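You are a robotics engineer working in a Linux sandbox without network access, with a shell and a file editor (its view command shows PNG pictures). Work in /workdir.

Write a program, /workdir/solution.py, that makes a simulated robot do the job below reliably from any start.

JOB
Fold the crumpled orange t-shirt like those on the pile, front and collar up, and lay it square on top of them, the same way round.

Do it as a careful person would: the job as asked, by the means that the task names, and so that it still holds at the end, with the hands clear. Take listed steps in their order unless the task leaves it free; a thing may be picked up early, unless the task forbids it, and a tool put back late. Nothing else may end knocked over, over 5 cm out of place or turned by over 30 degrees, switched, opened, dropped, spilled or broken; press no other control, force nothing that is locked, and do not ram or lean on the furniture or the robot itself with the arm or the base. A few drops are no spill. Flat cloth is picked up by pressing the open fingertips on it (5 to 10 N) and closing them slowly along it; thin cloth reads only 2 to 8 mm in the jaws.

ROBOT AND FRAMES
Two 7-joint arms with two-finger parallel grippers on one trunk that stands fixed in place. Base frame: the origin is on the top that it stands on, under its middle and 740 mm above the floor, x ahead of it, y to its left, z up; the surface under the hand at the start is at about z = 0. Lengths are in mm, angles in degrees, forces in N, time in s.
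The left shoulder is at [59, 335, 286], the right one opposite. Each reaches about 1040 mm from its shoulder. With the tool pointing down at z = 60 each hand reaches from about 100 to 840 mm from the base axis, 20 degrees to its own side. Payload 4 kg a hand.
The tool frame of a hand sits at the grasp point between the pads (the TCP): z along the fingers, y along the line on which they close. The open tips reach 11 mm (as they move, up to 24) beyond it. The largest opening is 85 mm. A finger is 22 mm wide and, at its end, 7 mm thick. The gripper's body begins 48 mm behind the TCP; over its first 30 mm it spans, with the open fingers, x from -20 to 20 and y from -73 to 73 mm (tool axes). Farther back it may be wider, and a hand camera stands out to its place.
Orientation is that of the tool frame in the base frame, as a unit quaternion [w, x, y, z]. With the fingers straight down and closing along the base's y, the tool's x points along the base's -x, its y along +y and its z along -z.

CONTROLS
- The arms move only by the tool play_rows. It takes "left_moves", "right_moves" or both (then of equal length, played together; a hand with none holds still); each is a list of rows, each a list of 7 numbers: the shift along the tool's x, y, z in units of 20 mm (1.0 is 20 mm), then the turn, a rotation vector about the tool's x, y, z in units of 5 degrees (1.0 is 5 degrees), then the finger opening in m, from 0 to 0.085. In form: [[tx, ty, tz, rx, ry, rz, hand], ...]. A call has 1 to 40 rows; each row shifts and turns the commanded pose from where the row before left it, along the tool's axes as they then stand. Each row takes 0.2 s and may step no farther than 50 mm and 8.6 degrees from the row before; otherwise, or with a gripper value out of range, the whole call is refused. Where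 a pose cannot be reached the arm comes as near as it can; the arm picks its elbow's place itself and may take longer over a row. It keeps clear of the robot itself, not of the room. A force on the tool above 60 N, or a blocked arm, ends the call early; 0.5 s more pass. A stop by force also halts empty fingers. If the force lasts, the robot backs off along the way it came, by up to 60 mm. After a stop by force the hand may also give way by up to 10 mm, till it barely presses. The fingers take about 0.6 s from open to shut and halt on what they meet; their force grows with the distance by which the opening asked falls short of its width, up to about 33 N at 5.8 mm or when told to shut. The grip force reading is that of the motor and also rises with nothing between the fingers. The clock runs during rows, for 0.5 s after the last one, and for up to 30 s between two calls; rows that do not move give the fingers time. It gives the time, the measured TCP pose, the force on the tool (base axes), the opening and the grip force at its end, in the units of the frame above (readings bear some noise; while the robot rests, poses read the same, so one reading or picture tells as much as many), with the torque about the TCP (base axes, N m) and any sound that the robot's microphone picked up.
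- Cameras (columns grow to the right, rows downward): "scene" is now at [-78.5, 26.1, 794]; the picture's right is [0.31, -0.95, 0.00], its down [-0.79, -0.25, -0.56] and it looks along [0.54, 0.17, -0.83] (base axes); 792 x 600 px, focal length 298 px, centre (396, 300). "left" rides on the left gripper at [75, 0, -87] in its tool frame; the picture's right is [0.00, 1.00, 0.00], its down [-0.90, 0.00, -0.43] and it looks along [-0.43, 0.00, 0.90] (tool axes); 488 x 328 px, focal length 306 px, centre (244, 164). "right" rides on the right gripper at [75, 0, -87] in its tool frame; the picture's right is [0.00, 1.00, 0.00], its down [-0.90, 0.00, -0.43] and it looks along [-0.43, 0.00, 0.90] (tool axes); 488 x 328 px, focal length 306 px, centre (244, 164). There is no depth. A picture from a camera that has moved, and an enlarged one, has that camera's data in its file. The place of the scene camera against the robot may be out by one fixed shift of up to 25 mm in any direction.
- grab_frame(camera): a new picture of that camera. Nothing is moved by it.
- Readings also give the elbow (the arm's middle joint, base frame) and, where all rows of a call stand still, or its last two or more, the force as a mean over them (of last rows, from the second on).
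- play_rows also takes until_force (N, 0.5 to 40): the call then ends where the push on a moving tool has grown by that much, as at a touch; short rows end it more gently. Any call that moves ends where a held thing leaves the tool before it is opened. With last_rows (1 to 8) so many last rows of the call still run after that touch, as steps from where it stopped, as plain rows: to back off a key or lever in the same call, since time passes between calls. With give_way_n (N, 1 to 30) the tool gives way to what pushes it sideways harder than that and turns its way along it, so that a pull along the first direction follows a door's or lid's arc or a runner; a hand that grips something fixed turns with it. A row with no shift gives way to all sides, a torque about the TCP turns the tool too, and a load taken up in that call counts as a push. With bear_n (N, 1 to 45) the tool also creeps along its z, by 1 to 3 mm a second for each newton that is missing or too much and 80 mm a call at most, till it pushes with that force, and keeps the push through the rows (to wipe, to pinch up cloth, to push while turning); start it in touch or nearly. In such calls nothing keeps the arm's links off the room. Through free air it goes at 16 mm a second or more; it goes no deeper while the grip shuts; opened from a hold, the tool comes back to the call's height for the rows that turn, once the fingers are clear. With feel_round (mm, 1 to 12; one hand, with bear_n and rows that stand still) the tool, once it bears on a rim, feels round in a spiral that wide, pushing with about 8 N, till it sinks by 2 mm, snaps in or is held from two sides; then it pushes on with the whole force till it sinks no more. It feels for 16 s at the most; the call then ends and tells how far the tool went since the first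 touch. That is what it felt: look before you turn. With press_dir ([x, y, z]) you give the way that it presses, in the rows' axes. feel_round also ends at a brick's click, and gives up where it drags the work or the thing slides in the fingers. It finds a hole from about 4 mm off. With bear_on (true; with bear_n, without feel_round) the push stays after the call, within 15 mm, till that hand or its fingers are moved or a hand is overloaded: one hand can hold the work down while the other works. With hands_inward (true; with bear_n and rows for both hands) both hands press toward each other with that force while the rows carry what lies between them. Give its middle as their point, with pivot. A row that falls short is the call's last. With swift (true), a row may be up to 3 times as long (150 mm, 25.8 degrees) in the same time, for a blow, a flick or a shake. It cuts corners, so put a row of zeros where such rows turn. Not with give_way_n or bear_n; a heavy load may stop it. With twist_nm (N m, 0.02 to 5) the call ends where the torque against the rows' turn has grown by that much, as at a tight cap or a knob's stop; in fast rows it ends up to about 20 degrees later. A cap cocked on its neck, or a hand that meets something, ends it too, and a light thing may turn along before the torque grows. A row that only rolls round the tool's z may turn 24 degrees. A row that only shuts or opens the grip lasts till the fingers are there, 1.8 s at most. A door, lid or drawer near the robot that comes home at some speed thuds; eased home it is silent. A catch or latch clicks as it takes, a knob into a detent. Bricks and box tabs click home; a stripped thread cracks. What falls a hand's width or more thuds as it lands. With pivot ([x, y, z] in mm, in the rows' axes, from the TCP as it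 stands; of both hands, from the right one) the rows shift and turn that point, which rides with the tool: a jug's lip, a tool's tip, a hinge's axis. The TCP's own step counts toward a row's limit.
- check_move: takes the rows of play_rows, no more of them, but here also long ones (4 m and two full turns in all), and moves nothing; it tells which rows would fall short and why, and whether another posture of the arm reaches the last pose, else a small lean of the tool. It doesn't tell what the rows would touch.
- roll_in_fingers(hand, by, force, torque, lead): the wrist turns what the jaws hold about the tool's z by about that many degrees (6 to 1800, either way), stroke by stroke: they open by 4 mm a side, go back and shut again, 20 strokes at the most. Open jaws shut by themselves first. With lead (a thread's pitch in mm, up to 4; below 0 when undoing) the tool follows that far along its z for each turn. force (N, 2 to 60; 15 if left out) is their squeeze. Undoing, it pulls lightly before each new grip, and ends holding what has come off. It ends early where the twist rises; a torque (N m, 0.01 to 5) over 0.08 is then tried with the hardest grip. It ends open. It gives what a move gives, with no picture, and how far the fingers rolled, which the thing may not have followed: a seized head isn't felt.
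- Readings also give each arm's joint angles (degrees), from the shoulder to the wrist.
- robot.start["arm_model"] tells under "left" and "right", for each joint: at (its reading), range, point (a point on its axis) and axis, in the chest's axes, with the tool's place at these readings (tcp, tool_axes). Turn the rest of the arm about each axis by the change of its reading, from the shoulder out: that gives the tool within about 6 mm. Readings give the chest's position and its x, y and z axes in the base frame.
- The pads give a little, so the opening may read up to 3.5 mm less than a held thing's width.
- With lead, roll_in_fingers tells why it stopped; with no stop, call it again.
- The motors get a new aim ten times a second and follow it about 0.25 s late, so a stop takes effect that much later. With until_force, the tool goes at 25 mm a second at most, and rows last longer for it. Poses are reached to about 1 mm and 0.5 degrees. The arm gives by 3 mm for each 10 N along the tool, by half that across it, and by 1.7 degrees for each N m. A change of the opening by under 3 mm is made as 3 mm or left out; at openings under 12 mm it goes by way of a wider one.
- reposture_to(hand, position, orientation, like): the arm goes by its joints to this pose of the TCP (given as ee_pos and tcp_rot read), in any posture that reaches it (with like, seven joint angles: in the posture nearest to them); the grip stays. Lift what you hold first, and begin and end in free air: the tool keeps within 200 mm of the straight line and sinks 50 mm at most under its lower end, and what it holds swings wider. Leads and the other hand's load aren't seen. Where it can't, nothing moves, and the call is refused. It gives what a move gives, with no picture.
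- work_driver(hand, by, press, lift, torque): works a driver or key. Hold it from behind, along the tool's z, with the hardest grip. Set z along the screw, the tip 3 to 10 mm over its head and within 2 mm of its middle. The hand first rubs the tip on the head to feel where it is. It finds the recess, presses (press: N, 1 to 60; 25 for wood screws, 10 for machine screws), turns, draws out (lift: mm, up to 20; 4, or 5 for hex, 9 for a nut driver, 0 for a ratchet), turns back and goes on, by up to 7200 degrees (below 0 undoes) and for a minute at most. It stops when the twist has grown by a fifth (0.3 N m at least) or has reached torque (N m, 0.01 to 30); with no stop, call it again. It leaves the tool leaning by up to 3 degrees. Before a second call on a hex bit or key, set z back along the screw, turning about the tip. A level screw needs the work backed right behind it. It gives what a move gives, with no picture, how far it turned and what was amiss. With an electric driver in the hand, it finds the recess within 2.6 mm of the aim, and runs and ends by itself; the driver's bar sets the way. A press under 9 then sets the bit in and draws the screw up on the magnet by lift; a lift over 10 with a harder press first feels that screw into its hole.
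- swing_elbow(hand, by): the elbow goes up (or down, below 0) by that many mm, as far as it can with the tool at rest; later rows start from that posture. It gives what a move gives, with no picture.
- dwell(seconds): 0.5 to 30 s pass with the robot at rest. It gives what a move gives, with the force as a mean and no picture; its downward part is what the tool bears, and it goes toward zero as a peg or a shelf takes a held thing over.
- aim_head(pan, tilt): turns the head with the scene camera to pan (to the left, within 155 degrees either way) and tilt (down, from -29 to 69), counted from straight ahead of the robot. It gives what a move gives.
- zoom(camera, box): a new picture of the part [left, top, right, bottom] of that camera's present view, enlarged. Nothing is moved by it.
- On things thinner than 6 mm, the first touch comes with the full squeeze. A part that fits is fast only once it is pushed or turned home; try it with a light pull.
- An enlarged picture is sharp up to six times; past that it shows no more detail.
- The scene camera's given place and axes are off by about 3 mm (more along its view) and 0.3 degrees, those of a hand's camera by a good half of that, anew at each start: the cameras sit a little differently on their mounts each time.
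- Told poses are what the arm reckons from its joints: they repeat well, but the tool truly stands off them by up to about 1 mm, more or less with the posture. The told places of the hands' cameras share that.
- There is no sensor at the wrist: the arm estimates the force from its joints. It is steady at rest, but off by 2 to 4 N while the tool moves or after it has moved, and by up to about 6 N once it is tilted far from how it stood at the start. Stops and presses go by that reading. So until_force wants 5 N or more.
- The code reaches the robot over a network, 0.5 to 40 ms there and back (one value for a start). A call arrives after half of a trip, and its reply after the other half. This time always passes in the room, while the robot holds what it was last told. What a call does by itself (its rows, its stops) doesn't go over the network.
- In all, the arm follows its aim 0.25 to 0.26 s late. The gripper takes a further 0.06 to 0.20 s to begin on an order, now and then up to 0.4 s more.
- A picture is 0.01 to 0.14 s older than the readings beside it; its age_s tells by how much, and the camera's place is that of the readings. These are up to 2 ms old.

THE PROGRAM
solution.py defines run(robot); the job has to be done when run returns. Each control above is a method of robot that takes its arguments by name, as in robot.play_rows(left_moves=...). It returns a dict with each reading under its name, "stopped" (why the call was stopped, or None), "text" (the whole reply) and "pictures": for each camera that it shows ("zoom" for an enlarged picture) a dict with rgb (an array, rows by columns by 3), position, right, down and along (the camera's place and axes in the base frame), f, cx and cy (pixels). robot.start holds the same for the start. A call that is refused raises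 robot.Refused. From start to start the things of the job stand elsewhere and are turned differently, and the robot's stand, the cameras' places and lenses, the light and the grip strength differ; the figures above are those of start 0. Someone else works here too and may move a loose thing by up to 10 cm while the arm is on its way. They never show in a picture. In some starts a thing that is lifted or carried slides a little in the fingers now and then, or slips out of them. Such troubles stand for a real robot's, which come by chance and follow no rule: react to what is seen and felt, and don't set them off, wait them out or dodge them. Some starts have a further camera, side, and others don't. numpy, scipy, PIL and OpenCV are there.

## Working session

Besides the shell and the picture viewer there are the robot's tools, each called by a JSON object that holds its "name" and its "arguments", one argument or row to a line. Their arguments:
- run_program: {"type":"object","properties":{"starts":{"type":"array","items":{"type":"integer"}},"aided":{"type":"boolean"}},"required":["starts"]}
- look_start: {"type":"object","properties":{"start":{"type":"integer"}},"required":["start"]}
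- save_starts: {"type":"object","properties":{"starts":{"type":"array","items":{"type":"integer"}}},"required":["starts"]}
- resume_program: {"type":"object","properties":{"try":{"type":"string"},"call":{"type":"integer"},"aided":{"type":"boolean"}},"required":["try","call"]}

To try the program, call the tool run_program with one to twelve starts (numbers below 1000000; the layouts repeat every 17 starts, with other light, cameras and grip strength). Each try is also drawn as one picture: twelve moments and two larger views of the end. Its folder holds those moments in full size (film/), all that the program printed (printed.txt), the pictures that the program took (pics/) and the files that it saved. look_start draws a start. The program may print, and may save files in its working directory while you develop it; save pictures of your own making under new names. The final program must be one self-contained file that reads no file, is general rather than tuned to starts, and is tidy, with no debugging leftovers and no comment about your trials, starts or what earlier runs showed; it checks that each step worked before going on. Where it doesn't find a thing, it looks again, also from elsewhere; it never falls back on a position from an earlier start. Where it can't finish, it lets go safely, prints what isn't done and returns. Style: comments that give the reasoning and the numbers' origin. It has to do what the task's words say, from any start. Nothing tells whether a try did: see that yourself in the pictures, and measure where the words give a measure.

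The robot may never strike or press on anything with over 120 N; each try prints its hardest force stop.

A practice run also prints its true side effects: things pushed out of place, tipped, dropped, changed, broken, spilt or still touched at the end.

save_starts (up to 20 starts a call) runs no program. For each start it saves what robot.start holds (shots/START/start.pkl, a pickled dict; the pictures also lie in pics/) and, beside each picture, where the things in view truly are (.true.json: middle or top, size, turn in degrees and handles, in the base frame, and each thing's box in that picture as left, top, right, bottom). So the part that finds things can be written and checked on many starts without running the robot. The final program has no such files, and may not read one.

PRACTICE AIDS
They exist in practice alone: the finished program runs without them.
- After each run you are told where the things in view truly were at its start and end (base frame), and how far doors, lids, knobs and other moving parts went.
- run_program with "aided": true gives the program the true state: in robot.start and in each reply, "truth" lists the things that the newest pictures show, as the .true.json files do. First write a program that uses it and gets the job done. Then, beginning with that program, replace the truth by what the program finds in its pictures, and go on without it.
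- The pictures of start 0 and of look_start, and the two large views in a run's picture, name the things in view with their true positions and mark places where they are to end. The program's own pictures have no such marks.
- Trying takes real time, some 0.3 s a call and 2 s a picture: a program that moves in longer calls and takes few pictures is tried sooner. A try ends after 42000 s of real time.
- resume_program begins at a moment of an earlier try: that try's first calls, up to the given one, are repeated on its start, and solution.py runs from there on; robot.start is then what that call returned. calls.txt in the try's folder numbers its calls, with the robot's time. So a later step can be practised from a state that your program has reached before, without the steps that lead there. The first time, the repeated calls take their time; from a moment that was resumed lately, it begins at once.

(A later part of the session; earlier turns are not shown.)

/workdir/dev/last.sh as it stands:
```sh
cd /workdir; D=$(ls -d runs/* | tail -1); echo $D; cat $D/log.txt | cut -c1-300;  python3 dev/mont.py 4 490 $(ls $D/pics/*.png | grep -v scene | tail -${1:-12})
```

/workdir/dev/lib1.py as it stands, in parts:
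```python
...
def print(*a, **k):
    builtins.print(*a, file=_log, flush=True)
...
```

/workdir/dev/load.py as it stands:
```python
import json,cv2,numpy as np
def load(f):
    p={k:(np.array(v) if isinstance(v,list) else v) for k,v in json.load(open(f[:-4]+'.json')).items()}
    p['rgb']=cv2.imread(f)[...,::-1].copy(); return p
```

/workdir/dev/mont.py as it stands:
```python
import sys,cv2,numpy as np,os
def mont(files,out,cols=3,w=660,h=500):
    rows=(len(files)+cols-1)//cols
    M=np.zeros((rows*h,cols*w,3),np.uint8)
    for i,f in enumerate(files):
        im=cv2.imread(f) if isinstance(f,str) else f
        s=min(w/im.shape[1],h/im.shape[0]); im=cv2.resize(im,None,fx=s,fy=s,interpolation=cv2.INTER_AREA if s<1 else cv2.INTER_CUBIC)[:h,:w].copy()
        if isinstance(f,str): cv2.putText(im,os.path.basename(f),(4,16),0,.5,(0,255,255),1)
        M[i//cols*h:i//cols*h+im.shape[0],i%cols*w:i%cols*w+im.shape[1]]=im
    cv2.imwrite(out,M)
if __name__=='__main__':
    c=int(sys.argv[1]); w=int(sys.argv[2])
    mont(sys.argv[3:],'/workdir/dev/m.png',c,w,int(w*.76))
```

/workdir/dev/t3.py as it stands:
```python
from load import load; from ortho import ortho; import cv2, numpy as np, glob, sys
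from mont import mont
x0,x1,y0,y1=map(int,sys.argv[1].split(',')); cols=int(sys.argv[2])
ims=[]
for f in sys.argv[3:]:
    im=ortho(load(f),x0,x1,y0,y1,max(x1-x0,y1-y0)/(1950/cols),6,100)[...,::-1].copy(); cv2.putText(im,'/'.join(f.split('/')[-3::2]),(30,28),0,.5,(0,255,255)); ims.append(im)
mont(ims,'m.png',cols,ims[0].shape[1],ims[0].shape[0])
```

```bash
bash /workdir/dev/last.sh 20; cd /workdir/dev; cp m.png m1.png; D=$(ls -d ../runs/* | tail -1); python3 t3.py 130,610,-240,140 3 $(ls $D/pics/*zoom.png | tail -2)
```

```text
runs/017_start11
rect [349. -21.] -12 len 435.0 wid 179.0
1.9026704959807361 69.14126268427682 {'left': np.float64(423.96569306181794), 'right': np.float64(424.5547099554561)}
[13s t=147.0] play 19  [560,6,25] F[0,2,3] o38.1 g0 q[31,59,-1,64,-2,63,-109] | [533,-126,26] F[-1,-2,5] o38.1 g1 q[23,50,3,86,-7,50,-117]
[39s t=148.7] play 6  [541,12,28] F[3,1,4] o2.8 g34 q[32,56,-1,69,-2,60,-110] | [516,-123,28] F[2,-1,7] o7.6 g5 q[24,48,3,89,-8,48,-118]
[49s t=149.4] play 1  [541,12,28] F[4,1,4] o2.8 g34 q[32,56,-1,69,-2,60,-110] | [516,-123,28] F[2,-1,7] o7.6 g5 q[24,48,3,89,-8,48,-118]
[79s t=151.0] play 2  [571,8,38] F[-1,-1,0] o2.8 g34 q[34,53,2,76,1,48,-112] | [540,-131,36] F[0,1,0] o3.1 g31 q[29,45,8,95,-4,37,-121]
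[128s t=156.3] play 20  [227,78,49] F[0,-3,0] o2.8 g34 q[55,28,-2,132,2,19,-136] | [197,-63,50] F[-1,1,1] o3.1 g31 q[67,28,6,133,-10,19,-154]
[139s t=157.8] play 5  [193,85,49] F[0,0,-1] o15.7 g0 q[61,27,-1,137,1,16,-140] | [163,-56,50] F[-1,-1,-1] o16.0 g0 q[76,28,9,135,-14,18,-156]
[143s t=158.8] play 2  [193,85,139] F[1,0,-2] o15.7 g0 q[61,12,0,131,0,37,-140] | [163,-56,141] F[0,0,-1] o16.0 g0 q[84,13,17,129,-6,39,-163]
[145s t=162.1] play 14  [300,379,301] F[0,-1,-1] o84.8 g0 q[35,-12,38,116,8,73,-11] | [198,-27,489] F[-2,0,-1] o85.1 g0 q[91,0,3,79,25,100,-83]
   own [[167, -9, 14], [193, 40, 13], [266, 65, 9], [302, -83, 13]] neck [174.0, 10.0, 13.0] open 0.25 top 38.0
{'name': 'small t-shirt', 'centre': [279.0, -5.0, 14.0], 'corners': [[389.0, 64.0, 27.0], [202.0, 99.0, 13.0], [153.0, -66.0, 12.0], [356.0, -107.0, 14.0]], 'top_z': 38.0, 'own_corners': [[167.0, -9.0, 14.0], [193.0, 40.0, 13.0], [266.0, 65.0, 9.0], [302.0, -83.0, 13.0]], 'lies_open': 0.25, 'neck': 
rect [275.  -4.] -11 len 210.0 wid 178.0
[154s t=166.9] play 18  [199,80,26] F[1,0,5] o45.1 g0 q[80,32,14,142,14,2,-161] | [175,-52,26] F[-1,0,7] o45.6 g1 q[95,34,25,136,-22,12,-154]
[184s t=169.2] play 6  [220,76,30] F[-4,1,11] o6.4 g28 q[73,31,11,140,15,4,-158] | [194,-56,31] F[-4,0,15] o8.4 g32 q[90,33,24,136,-21,12,-150]
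[198s t=170.3] play 3  [245,72,97] F[2,-1,0] o5.9 g27 q[69,20,10,133,10,22,-148] | [219,-63,96] F[0,0,-1] o8.1 g30 q[96,23,37,132,-12,27,-152]
[231s t=173.8] play 14  [558,11,265] F[-1,-1,0] o5.9 g26 q[44,28,11,81,4,54,-116] | [531,-122,266] F[0,-1,-1] o8.1 g30 q[63,24,44,94,-6,52,-121]
[241s t=174.9] play 3  [557,10,265] F[-1,-1,1] o5.9 g27 q[44,28,11,81,4,53,-116] | [530,-122,266] F[-1,-1,0] o8.1 g30 q[63,23,45,95,-6,51,-122]
   own [[532, -81, 272], [554, -31, 254], [572, 5, 185], [547, -129, 129]] neck [537.0, -61.0, 271.0] open 0.09 top 283.0
[286s t=179.1] play 18  [372,48,47] F[0,-1,2] o5.9 g26 q[68,35,22,128,7,3,-137] | [345,-87,48] F[1,0,0] o8.1 g30 q[82,37,36,131,-16,9,-138]
   own [[345, -46, 54], [367, 6, 36], [426, 31, 8], [460, -110, 10]] neck [353.0, -26.0, 54.0] open 0.23 top 65.0
[300s t=180.6] play 5  [337,54,47] F[0,-1,1] o16.0 g0 q[74,34,25,133,5,1,-139] | [310,-80,48] F[0,-1,0] o16.0 g1 q[90,37,39,133,-19,10,-141]
[308s t=181.7] play 3  [337,54,137] F[0,-2,1] o16.0 g0 q[79,19,30,128,11,20,-141] | [312,-81,139] F[-1,-2,-1] o16.0 g0 q[105,25,59,129,-9,28,-145]
[311s t=185.1] play 13  [300,380,301] F[0,0,0] o84.8 g0 q[42,-13,44,116,9,74,-14] | [297,-38,489] F[0,0,-1] o85.1 g0 q[126,-2,56,79,25,93,-68]
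   own [[288, -37, 11], [315, 15, 15], [396, 33, 9], [431, -109, 10]] neck [302.0, -22.0, 8.0] open 0.26 top 35.0
{'name': 'small t-shirt', 'centre': [407.0, -36.0, 13.0], 'corners': [[521.0, 31.0, 24.0], [326.0, 75.0, 6.0], [280.0, -103.0, 5.0], [483.0, -140.0, 14.0]], 'top_z': 35.0, 'own_corners': [[288.0, -37.0, 11.0], [315.0, 15.0, 15.0], [396.0, 33.0, 9.0], [431.0, -109.0, 10.0]], 'lies_open': 0.26, 'neck'
rect [400. -35.] -12 len 219.0 wid 182.0
```

View /workdir/dev/m.png

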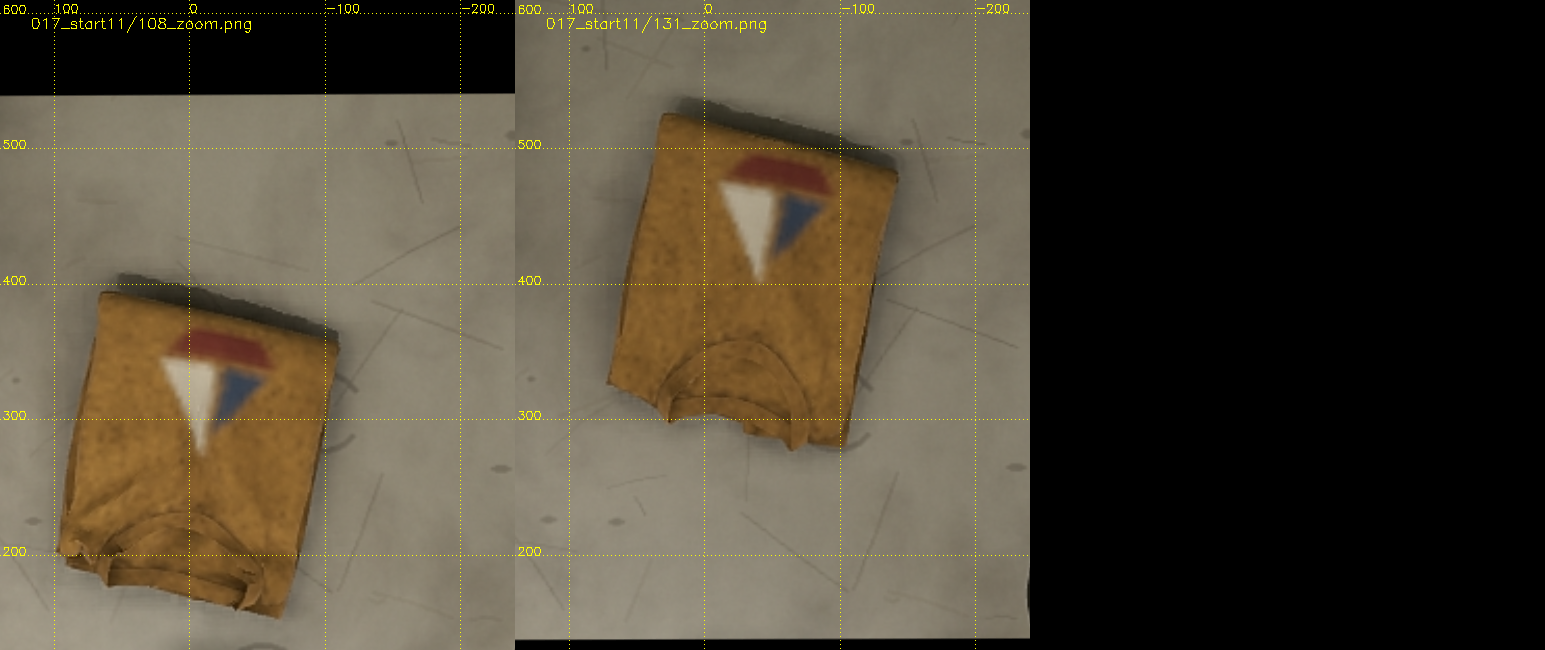

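```bash
cd /workdir; python3 - <<'E'
import pickle, json, glob, numpy as np
for k in list(range(17))+[19,26,28,94,96,111]:
    s=pickle.load(open(f'shots/{k}/start.pkl','rb'))
    th={}
    for f in glob.glob(f'shots/{k}/pics/*.true.json'):
        for t in json.load(open(f))['things']: th[t['name'][:8]+str(round(t['centre'][2]/20))if 'fold' in t['name'] else t['name'][:8]]=[round(x) for x in t['centre'][:2]]+([t['yaw']] if 'yaw' in t else [])
    print(k,[round(x) for x in s['left_ee_pos']],[round(x) for x in s['left_joint angles']],[round(x) for x in s['right_ee_pos']],[round(x) for x in s['right_joint angles']],{a:b for a,b in th.items() if a!='folded s0'}, round(s['pictures']['left']['f']), s['pictures']['left']['rgb'].shape[:2], s['left_tcp_rot'])
E
```

```text
0 [411, 544, 274] [-8, 17, 32, 95, -9, 71, -139] [375, 26, 328] [52, 23, 6, 74, -3, 84, 134] {'small t-': [428, 216], 'folded s2': [655, 484, 46.0]} 306 (328, 488) [0.0, 0.0, 1.0, 0.0]
1 [410, 478, 346] [7, 10, 37, 90, -6, 82, -150] [372, 56, 296] [52, 26, 2, 74, -1, 79, 130] {'small t-': [384, 225], 'folded s2': [655, 484, 46.0]} 306 (328, 488) [0.0, 0.0, 1.0, 0.0]
2 [542, -40, 285] [34, 45, -11, 44, 8, 92, 139] [453, -516, 357] [8, 20, 50, 79, -16, 88, -139] {'small t-': [160, -136]} 306 (328, 488) [-0.001, 0.001, 1.0, 0.001]
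3 [490, 565, 266] [-10, 28, 31, 80, -14, 76, -139] [374, 42, 284] [50, 25, 1, 78, 0, 77, 131] {'small t-': [387, 250], 'folded s2': [655, 484, 46.0]} 306 (328, 488) [0.0, 0.0, 1.0, 0.0]
4 [481, 527, 310] [-1, 24, 38, 80, -14, 81, -142] [374, 35, 364] [49, 23, 0, 66, 0, 90, 131] {'small t-': [411, 237], 'folded s2': [655, 484, 46.0]} 306 (328, 488) [0.0, 0.0, 1.0, 0.0]
5 [437, 587, 278] [-18, 22, 24, 86, -9, 74, -137] [450, 91, 255] [48, 39, 3, 60, -2, 81, 134] {'small t-': [361, 213], 'folded s2': [655, 484, 46.0]} 306 (328, 488) [0.0, 0.001, 1.0, 0.0]
6 [440, 538, 339] [-4, 18, 35, 82, -10, 84, -141] [376, 4, 318] [46, 21, 0, 79, 0, 80, 134] {'small t-': [343, 235], 'folded s2': [655, 484, 46.0]} 306 (328, 488) [0.001, 0.001, 1.0, 0.0]
7 [396, 567, 299] [-16, 15, 26, 91, -7, 75, -138] [372, 57, 284] [51, 27, 0, 76, 0, 78, 129] {'small t-': [413, 222], 'folded s2': [655, 484, 46.0]} 306 (328, 488) [-0.001, 0.001, 1.0, 0.0]
8 [436, 610, 294] [-22, 23, 22, 81, -9, 78, -135] [376, 31, 341] [50, 23, 1, 71, 0, 86, 132] {'small t-': [330, 263], 'folded s2': [655, 484, 46.0]} 306 (328, 488) [0.0, 0.0, 1.0, 0.0]
9 [459, -29, 364] [44, 32, 6, 52, -3, 96, 140] [425, -454, 351] [32, 16, 67, 89, -14, 85, -144] {'small t-': [139, -98]} 306 (328, 488) [0.0, 0.001, 1.0, 0.0]
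10 [424, 444, 280] [18, 14, 45, 99, -11, 71, -150] [376, 26, 356] [50, 22, 3, 69, -1, 88, 132] {'small t-': [422, 281], 'folded s2': [655, 484, 46.0]} 306 (328, 488) [0.0, -0.001, 1.0, -0.002]
11 [459, -25, 364] [43, 32, 2, 53, -1, 96, 139] [427, -493, 300] [10, 16, 44, 93, -11, 75, -143] {'small t-': [142, -131], 'folded s2': [129, -555, -89.0]} 306 (328, 488) [0.0, 0.0, 1.0, 0.0]
12 [407, 482, 361] [10, 10, 41, 88, -6, 85, -148] [369, 73, 261] [53, 29, 1, 76, 0, 75, 128] {'small t-': [377, 169], 'folded s2': [655, 484, 46.0]} 306 (328, 488) [0.001, 0.0, 1.0, 0.001]
13 [450, 479, 312] [17, 20, 53, 89, -16, 79, -142] [376, 12, 344] [49, 21, 2, 73, -1, 86, 134] {'small t-': [405, 244], 'folded s2': [655, 484, 46.0]} 306 (328, 488) [0.001, 0.0, 1.0, 0.0]
14 [445, 606, 272] [-21, 25, 23, 83, -10, 75, -135] [373, 49, 279] [50, 26, 0, 78, 0, 76, 130] {'small t-': [336, 188], 'folded s2': [619, 448, 46.0]} 306 (328, 488) [-0.001, 0.0, 1.0, 0.0]
15 [426, 460, 335] [16, 13, 45, 90, -9, 81, -150] [374, 42, 254] [46, 27, -5, 82, 2, 72, 128] {'small t-': [416, 246], 'folded s2': [655, 484, 46.0]} 306 (328, 488) [0.0, 0.0, 1.0, 0.0]
16 [438, 642, 288] [-26, 26, 23, 77, -10, 78, -132] [372, 56, 266] [51, 28, 1, 78, 0, 75, 129] {'small t-': [378, 270], 'folded s2': [655, 484, 46.0]} 306 (328, 488) [0.0, 0.0, 1.0, 0.0]
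19 [458, -33, 365] [37, 33, -12, 51, 6, 96, 134] [455, -550, 316] [-5, 22, 36, 82, -13, 81, -139] {} 306 (328, 488) [0.0, 0.0, 1.0, 0.0]
26 [458, -36, 364] [36, 34, -14, 50, 8, 97, 133] [374, -453, 347] [0, 3, 24, 96, -1, 81, -157] {'small t-': [139, -98], 'folded s2': [79, -505, -89.0]} 306 (328, 488) [0.0, 0.0, 1.0, 0.0]
28 [458, -37, 364] [44, 33, 3, 51, -1, 96, 138] [443, -563, 282] [-11, 21, 29, 87, -11, 75, -138] {'small t-': [142, -131], 'folded s2': [129, -555, -89.0]} 306 (328, 488) [0.0, 0.0, 1.0, 0.0]
94 [460, -5, 364] [40, 30, 0, 56, 0, 94, 140] [498, -525, 304] [2, 27, 42, 78, -18, 82, -140] {} 306 (328, 488) [0.001, 0.0, 1.0, 0.0]
96 [457, -49, 365] [38, 35, -14, 48, 8, 98, 132] [429, -618, 268] [-29, 24, 14, 84, -6, 73, -136] {} 306 (328, 488) [0.0, 0.0, 1.0, 0.0]
111 [542, -42, 282] [39, 44, 4, 45, -2, 91, 144] [411, -477, 321] [15, 12, 48, 94, -9, 78, -146] {} 306 (328, 488) [0.0, 0.0, 1.0, 0.0]
```

```bash
cd /workdir; ls; ls dev runs; wc -l dev/*.py; cat dev/lib0.py dev/kin.py
```

```text
dev
pics
runs
shots
solution.py
start0
dev:
e1.py
e10.py
e11.py
e2.py
e3.py
e4.py
e5.py
e6.py
e7.py
e8.py
e9.py
k1.py
kin.py
last.sh
lib0.py
lib1.py
lib2.py
load.py
m.png
m0.png
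m1.png
m2.png
mont.py
o.png
ortho.py
t1.py
t2.py
t3.py

runs:
002_start1
003_start0
004_start0
004_start3
004_start6
005_start0
005_start2
009_start11
009_start2
009_start26
009_start28
009_start36
009_start43
009_start45
009_start53
009_start9
010_start11
011_start11
012_start11
013_start11
014_start11
015_start11
016_start11
017_start11
   22 dev/e1.py
   14 dev/e10.py
   23 dev/e11.py
   38 dev/e2.py
   47 dev/e3.py
   43 dev/e4.py
   11 dev/e5.py
   53 dev/e6.py
   70 dev/e7.py
   14 dev/e8.py
   32 dev/e9.py
   17 dev/k1.py
   31 dev/kin.py
  110 dev/lib0.py
   69 dev/lib1.py
   57 dev/lib2.py
    4 dev/load.py
   13 dev/mont.py
   23 dev/ortho.py
    4 dev/t1.py
   12 dev/t2.py
    7 dev/t3.py
  714 total
import time, pickle
import numpy as np, cv2
from scipy.spatial.transform import Rotation as Rot, Slerp

def quat_R(q):
    return Rot.from_quat([q[1], q[2], q[3], q[0]]).as_matrix()
def R_quat(R):
    q = Rot.from_matrix(R).as_quat(); return [float(q[3]), float(q[0]), float(q[1]), float(q[2])]
def down(yaw=0., tilt=0., tilt_dir=0.):
    """fingers down, camera side (tool x) toward yaw+180; then the fingers swung by tilt toward tilt_dir"""
    R = Rot.from_euler('z', yaw, degrees=True).as_matrix() @ np.diag([-1., 1, -1])
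    a = np.radians(tilt_dir)
    return Rot.from_rotvec(np.radians(tilt) * np.array([np.sin(a), -np.cos(a), 0])).as_matrix() @ R
class Bot:
    def __init__(s, robot):
        s.r = robot; s.last = robot.start; s.n = 0
        s.open = {h: (0.085 if s.last[h + '_opening'] > 80 else 0. if s.last[h+'_opening']<15 else s.last[h+'_opening']/1000) for h in ('left', 'right')}
        s.t0 = time.time()
    def pos(s, h): return np.array(s.last[h + '_ee_pos'], float)
    def rot(s, h): return quat_R(s.last[h + '_tcp_rot'])
    def note(s, r, what):
        s.last = r
        print(f"[{time.time()-s.t0:.0f}s t={r['t']}] {what} stop={r['stopped']}", ' | '.join(
            f"{h[0]} {[round(x) for x in r[h+'_ee_pos']]} F{r[h+'_contact_force']} o{r[h+'_opening']} g{r[h+'_finger_force']} q{[round(x) for x in r.get(h+'_joint angles',[])]}" for h in ('left', 'right')), flush=True)
    def truth(s):
        for t in s.last.get('truth', []) or []:
            print('   truth', t)
    def rows(s, h, poses):
        p, R = s.pos(h), s.rot(h); out = []
        for q, Q, o in poses:
            out.append([*map(float, R.T @ (q - p) / 20), *map(float, Rot.from_matrix(R.T @ Q).as_rotvec(degrees=True) / 5), float(o)])
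            p, R = q, Q
        return out
    def path(s, ways, step=40, turn=8):
        """ways: {hand: [(pos, R, opening), ...]} same length; None keeps"""
        cur = {h: (s.pos(h), s.rot(h), s.open[h]) for h in ways}
        out = {h: [] for h in ways}
        for i in range(len(next(iter(ways.values())))):
            nxt = {}; n = 1
            for h in ways:
                w = list(ways[h][i]) + [None] * 3
                p = cur[h][0] if w[0] is None else np.array(w[0], float)
                R = cur[h][1] if w[1] is None else w[1]
                o = cur[h][2] if w[2] is None else w[2]
                nxt[h] = p, R, o
                n = max(n, int(np.ceil(np.linalg.norm(p - cur[h][0]) / step)), int(np.ceil(np.degrees(Rot.from_matrix(cur[h][1].T @ R).magnitude()) / turn)))
            for h in ways:
                rv = Rot.from_matrix(cur[h][1].T @ nxt[h][1]).as_rotvec()
                for k in range(1, n + 1):
                    out[h].append((cur[h][0] + (nxt[h][0] - cur[h][0]) * k / n, cur[h][1] @ Rot.from_rotvec(rv * k / n).as_matrix(), nxt[h][2]))
            cur = nxt
        return out
    def play(s, poses, **kw):
        n = len(next(iter(poses.values())))
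        for i in range(0, n, 40):
            r = s.r.play_rows(**{h + '_moves': s.rows(h, poses[h][i:i + 40]) for h in poses}, **kw)
            for h in poses: s.open[h] = poses[h][i:i + 40][-1][2]
            s.note(r, f'play {len(poses[h][i:i+40])}')
            if r['stopped']: break
        return r
    def go(s, step=40, turn=8, left=None, right=None, **kw):
        ways = {h: w for h, w in (('left', left), ('right', right)) if w is not None}
        return s.play(s.path(ways, step, turn), **kw)
    def pic(s, cam='scene', name=None):
        r = s.r.grab_frame(camera=cam); p = r['pictures'][cam]
        if 'truth' in r:
            for t in r['truth']['things'] if isinstance(r['truth'], dict) else r['truth']:
                pass
        return p
    def zoom(s, cam, box):
        return s.r.zoom(camera=cam, box=[int(b) for b in box])['pictures']['zoom']
def proj(p, P):
    d = np.asarray(P, float) - p['position']; z = d @ p['along']
    return np.stack([p['cx'] + p['f'] * (d @ p['right']) / z, p['cy'] + p['f'] * (d @ p['down']) / z], -1)
def unproj(p, uv, z=0.):
    uv = np.asarray(uv, float)
    d = p['along'] + ((uv[..., :1] - p['cx']) * p['right'] + (uv[..., 1:] - p['cy']) * p['down']) / p['f']
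    return p['position'] + d * (z - p['position'][2]) / d[..., 2:]
BASE = {'left': np.array([60., 330]), 'right': np.array([60., -330])}
def unit(a): return np.array([np.cos(np.radians(a)), np.sin(np.radians(a))])
def ang(v): return float(np.degrees(np.arctan2(v[1], v[0])))
def wrap(a, m=360): return (a + m / 2) % m - m / 2
def heading(h, p): return ang(np.array(p[:2]) - BASE[h])
def tool(h, p, cam=None, tilt=0., tdir=None):
    """cam: direction in which the hand camera stands out (default: outward)"""
    hd = heading(h, p)
    return down((hd if cam is None else cam) + 180, tilt, hd if tdir is None else tdir)
def cam_for(h, p, close_dir):
    hd = heading(h, p)
    return hd + wrap(close_dir + 90 - hd, 180)
def orange(rgb):
    f = cv2.GaussianBlur(rgb, (0, 0), 1).astype('f') + 1
    r, g, b = f[..., 0], f[..., 1], f[..., 2]
    return ((r - b) / r > .55) & (g / r > .42) & (g / r < .78) & (r > 25)
def P3(p, z): return np.array([p[0], p[1], z], float)
def UV(u, v): return np.array([u - v, u + v]) / np.sqrt(2)
def T(b):
    r = b.r.grab_frame(camera='scene')
    for t in r['truth']:
        if t['name'] == 'small t-shirt':
            print('   own', t['own_corners'], 'neck', t['neck'], 'open', t['lies_open'], 'top', t['top_z']); return t
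def turn_to(b, ways):
    """roll the wrists the way their joints allow"""
    poses = {}
    for h, cam in ways.items():
        p, R = b.pos(h), b.rot(h); hd = heading(h, p)
        a0 = wrap(ang(R[:, 0]) - hd); a1 = wrap(cam - hd)
        poses[h] = (p, R, a1 - a0)
    n = max(int(abs(v[2]) // 22) + 1 for v in poses.values())
    b.play({h: [(p, Rot.from_euler('z', d * k / n, degrees=True).as_matrix() @ R, b.open[h]) for k in range(1, n + 1)] for h, (p, R, d) in poses.items()})
import numpy as np
from scipy.spatial.transform import Rotation as Rot
def rodr(a, t):
    K = np.array([[0, -a[2], a[1]], [a[2], 0, -a[0]], [-a[1], a[0], 0]])
    return np.eye(3) + np.sin(t) * K + (1 - np.cos(t)) * K @ K
class Arm:
    def __init__(s, start, h):
        m = start['arm_model'][h]; c = np.array(start['chest position'])
        s.q0 = np.array(m['at']); s.lim = np.array(m['range'])
        s.pt = np.array(m['point']) + c; s.ax = np.array(m['axis']); s.ax /= np.linalg.norm(s.ax, axis=1)[:, None]
        s.tcp = np.array(m['tcp']) + c; s.R = np.array(m['tool_axes']).T
    def fk(s, q):
        R = np.eye(3); t = np.zeros(3); P = []; A = []
        for i in range(7):
            P.append(R @ s.pt[i] + t); A.append(R @ s.ax[i])
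            r = rodr(s.ax[i], np.radians(q[i] - s.q0[i]))
            t = t + R @ (s.pt[i] - r @ s.pt[i]); R = R @ r
        return R @ s.tcp + t, R @ s.R, np.array(P), np.array(A)
    def ik(s, p, Q, q, it=60, pull=0.3):
        q = np.array(q, float)
        for k in range(it):
            x, R, P, A = s.fk(q)
            e = np.r_[(p - x) / 300, Rot.from_matrix(Q @ R.T).as_rotvec()]
            J = np.vstack([np.cross(A, x - P).T / 300, A.T])
            Ji = J.T @ np.linalg.inv(J @ J.T + 1e-3 * np.eye(6))
            g = np.zeros(7); g[2] = -np.radians(q[2]) * pull
            d = Ji @ e + (np.eye(7) - Ji @ J) @ g * (k < it - 10)
            d *= min(1, .3 / (np.abs(d).max() + 1e-9))
            q = np.clip(q + np.degrees(d), s.lim[:, 0], s.lim[:, 1])
        x, R, P, A = s.fk(q)
        return q, np.linalg.norm(p - x), np.degrees(Rot.from_matrix(Q @ R.T).magnitude()), P
```

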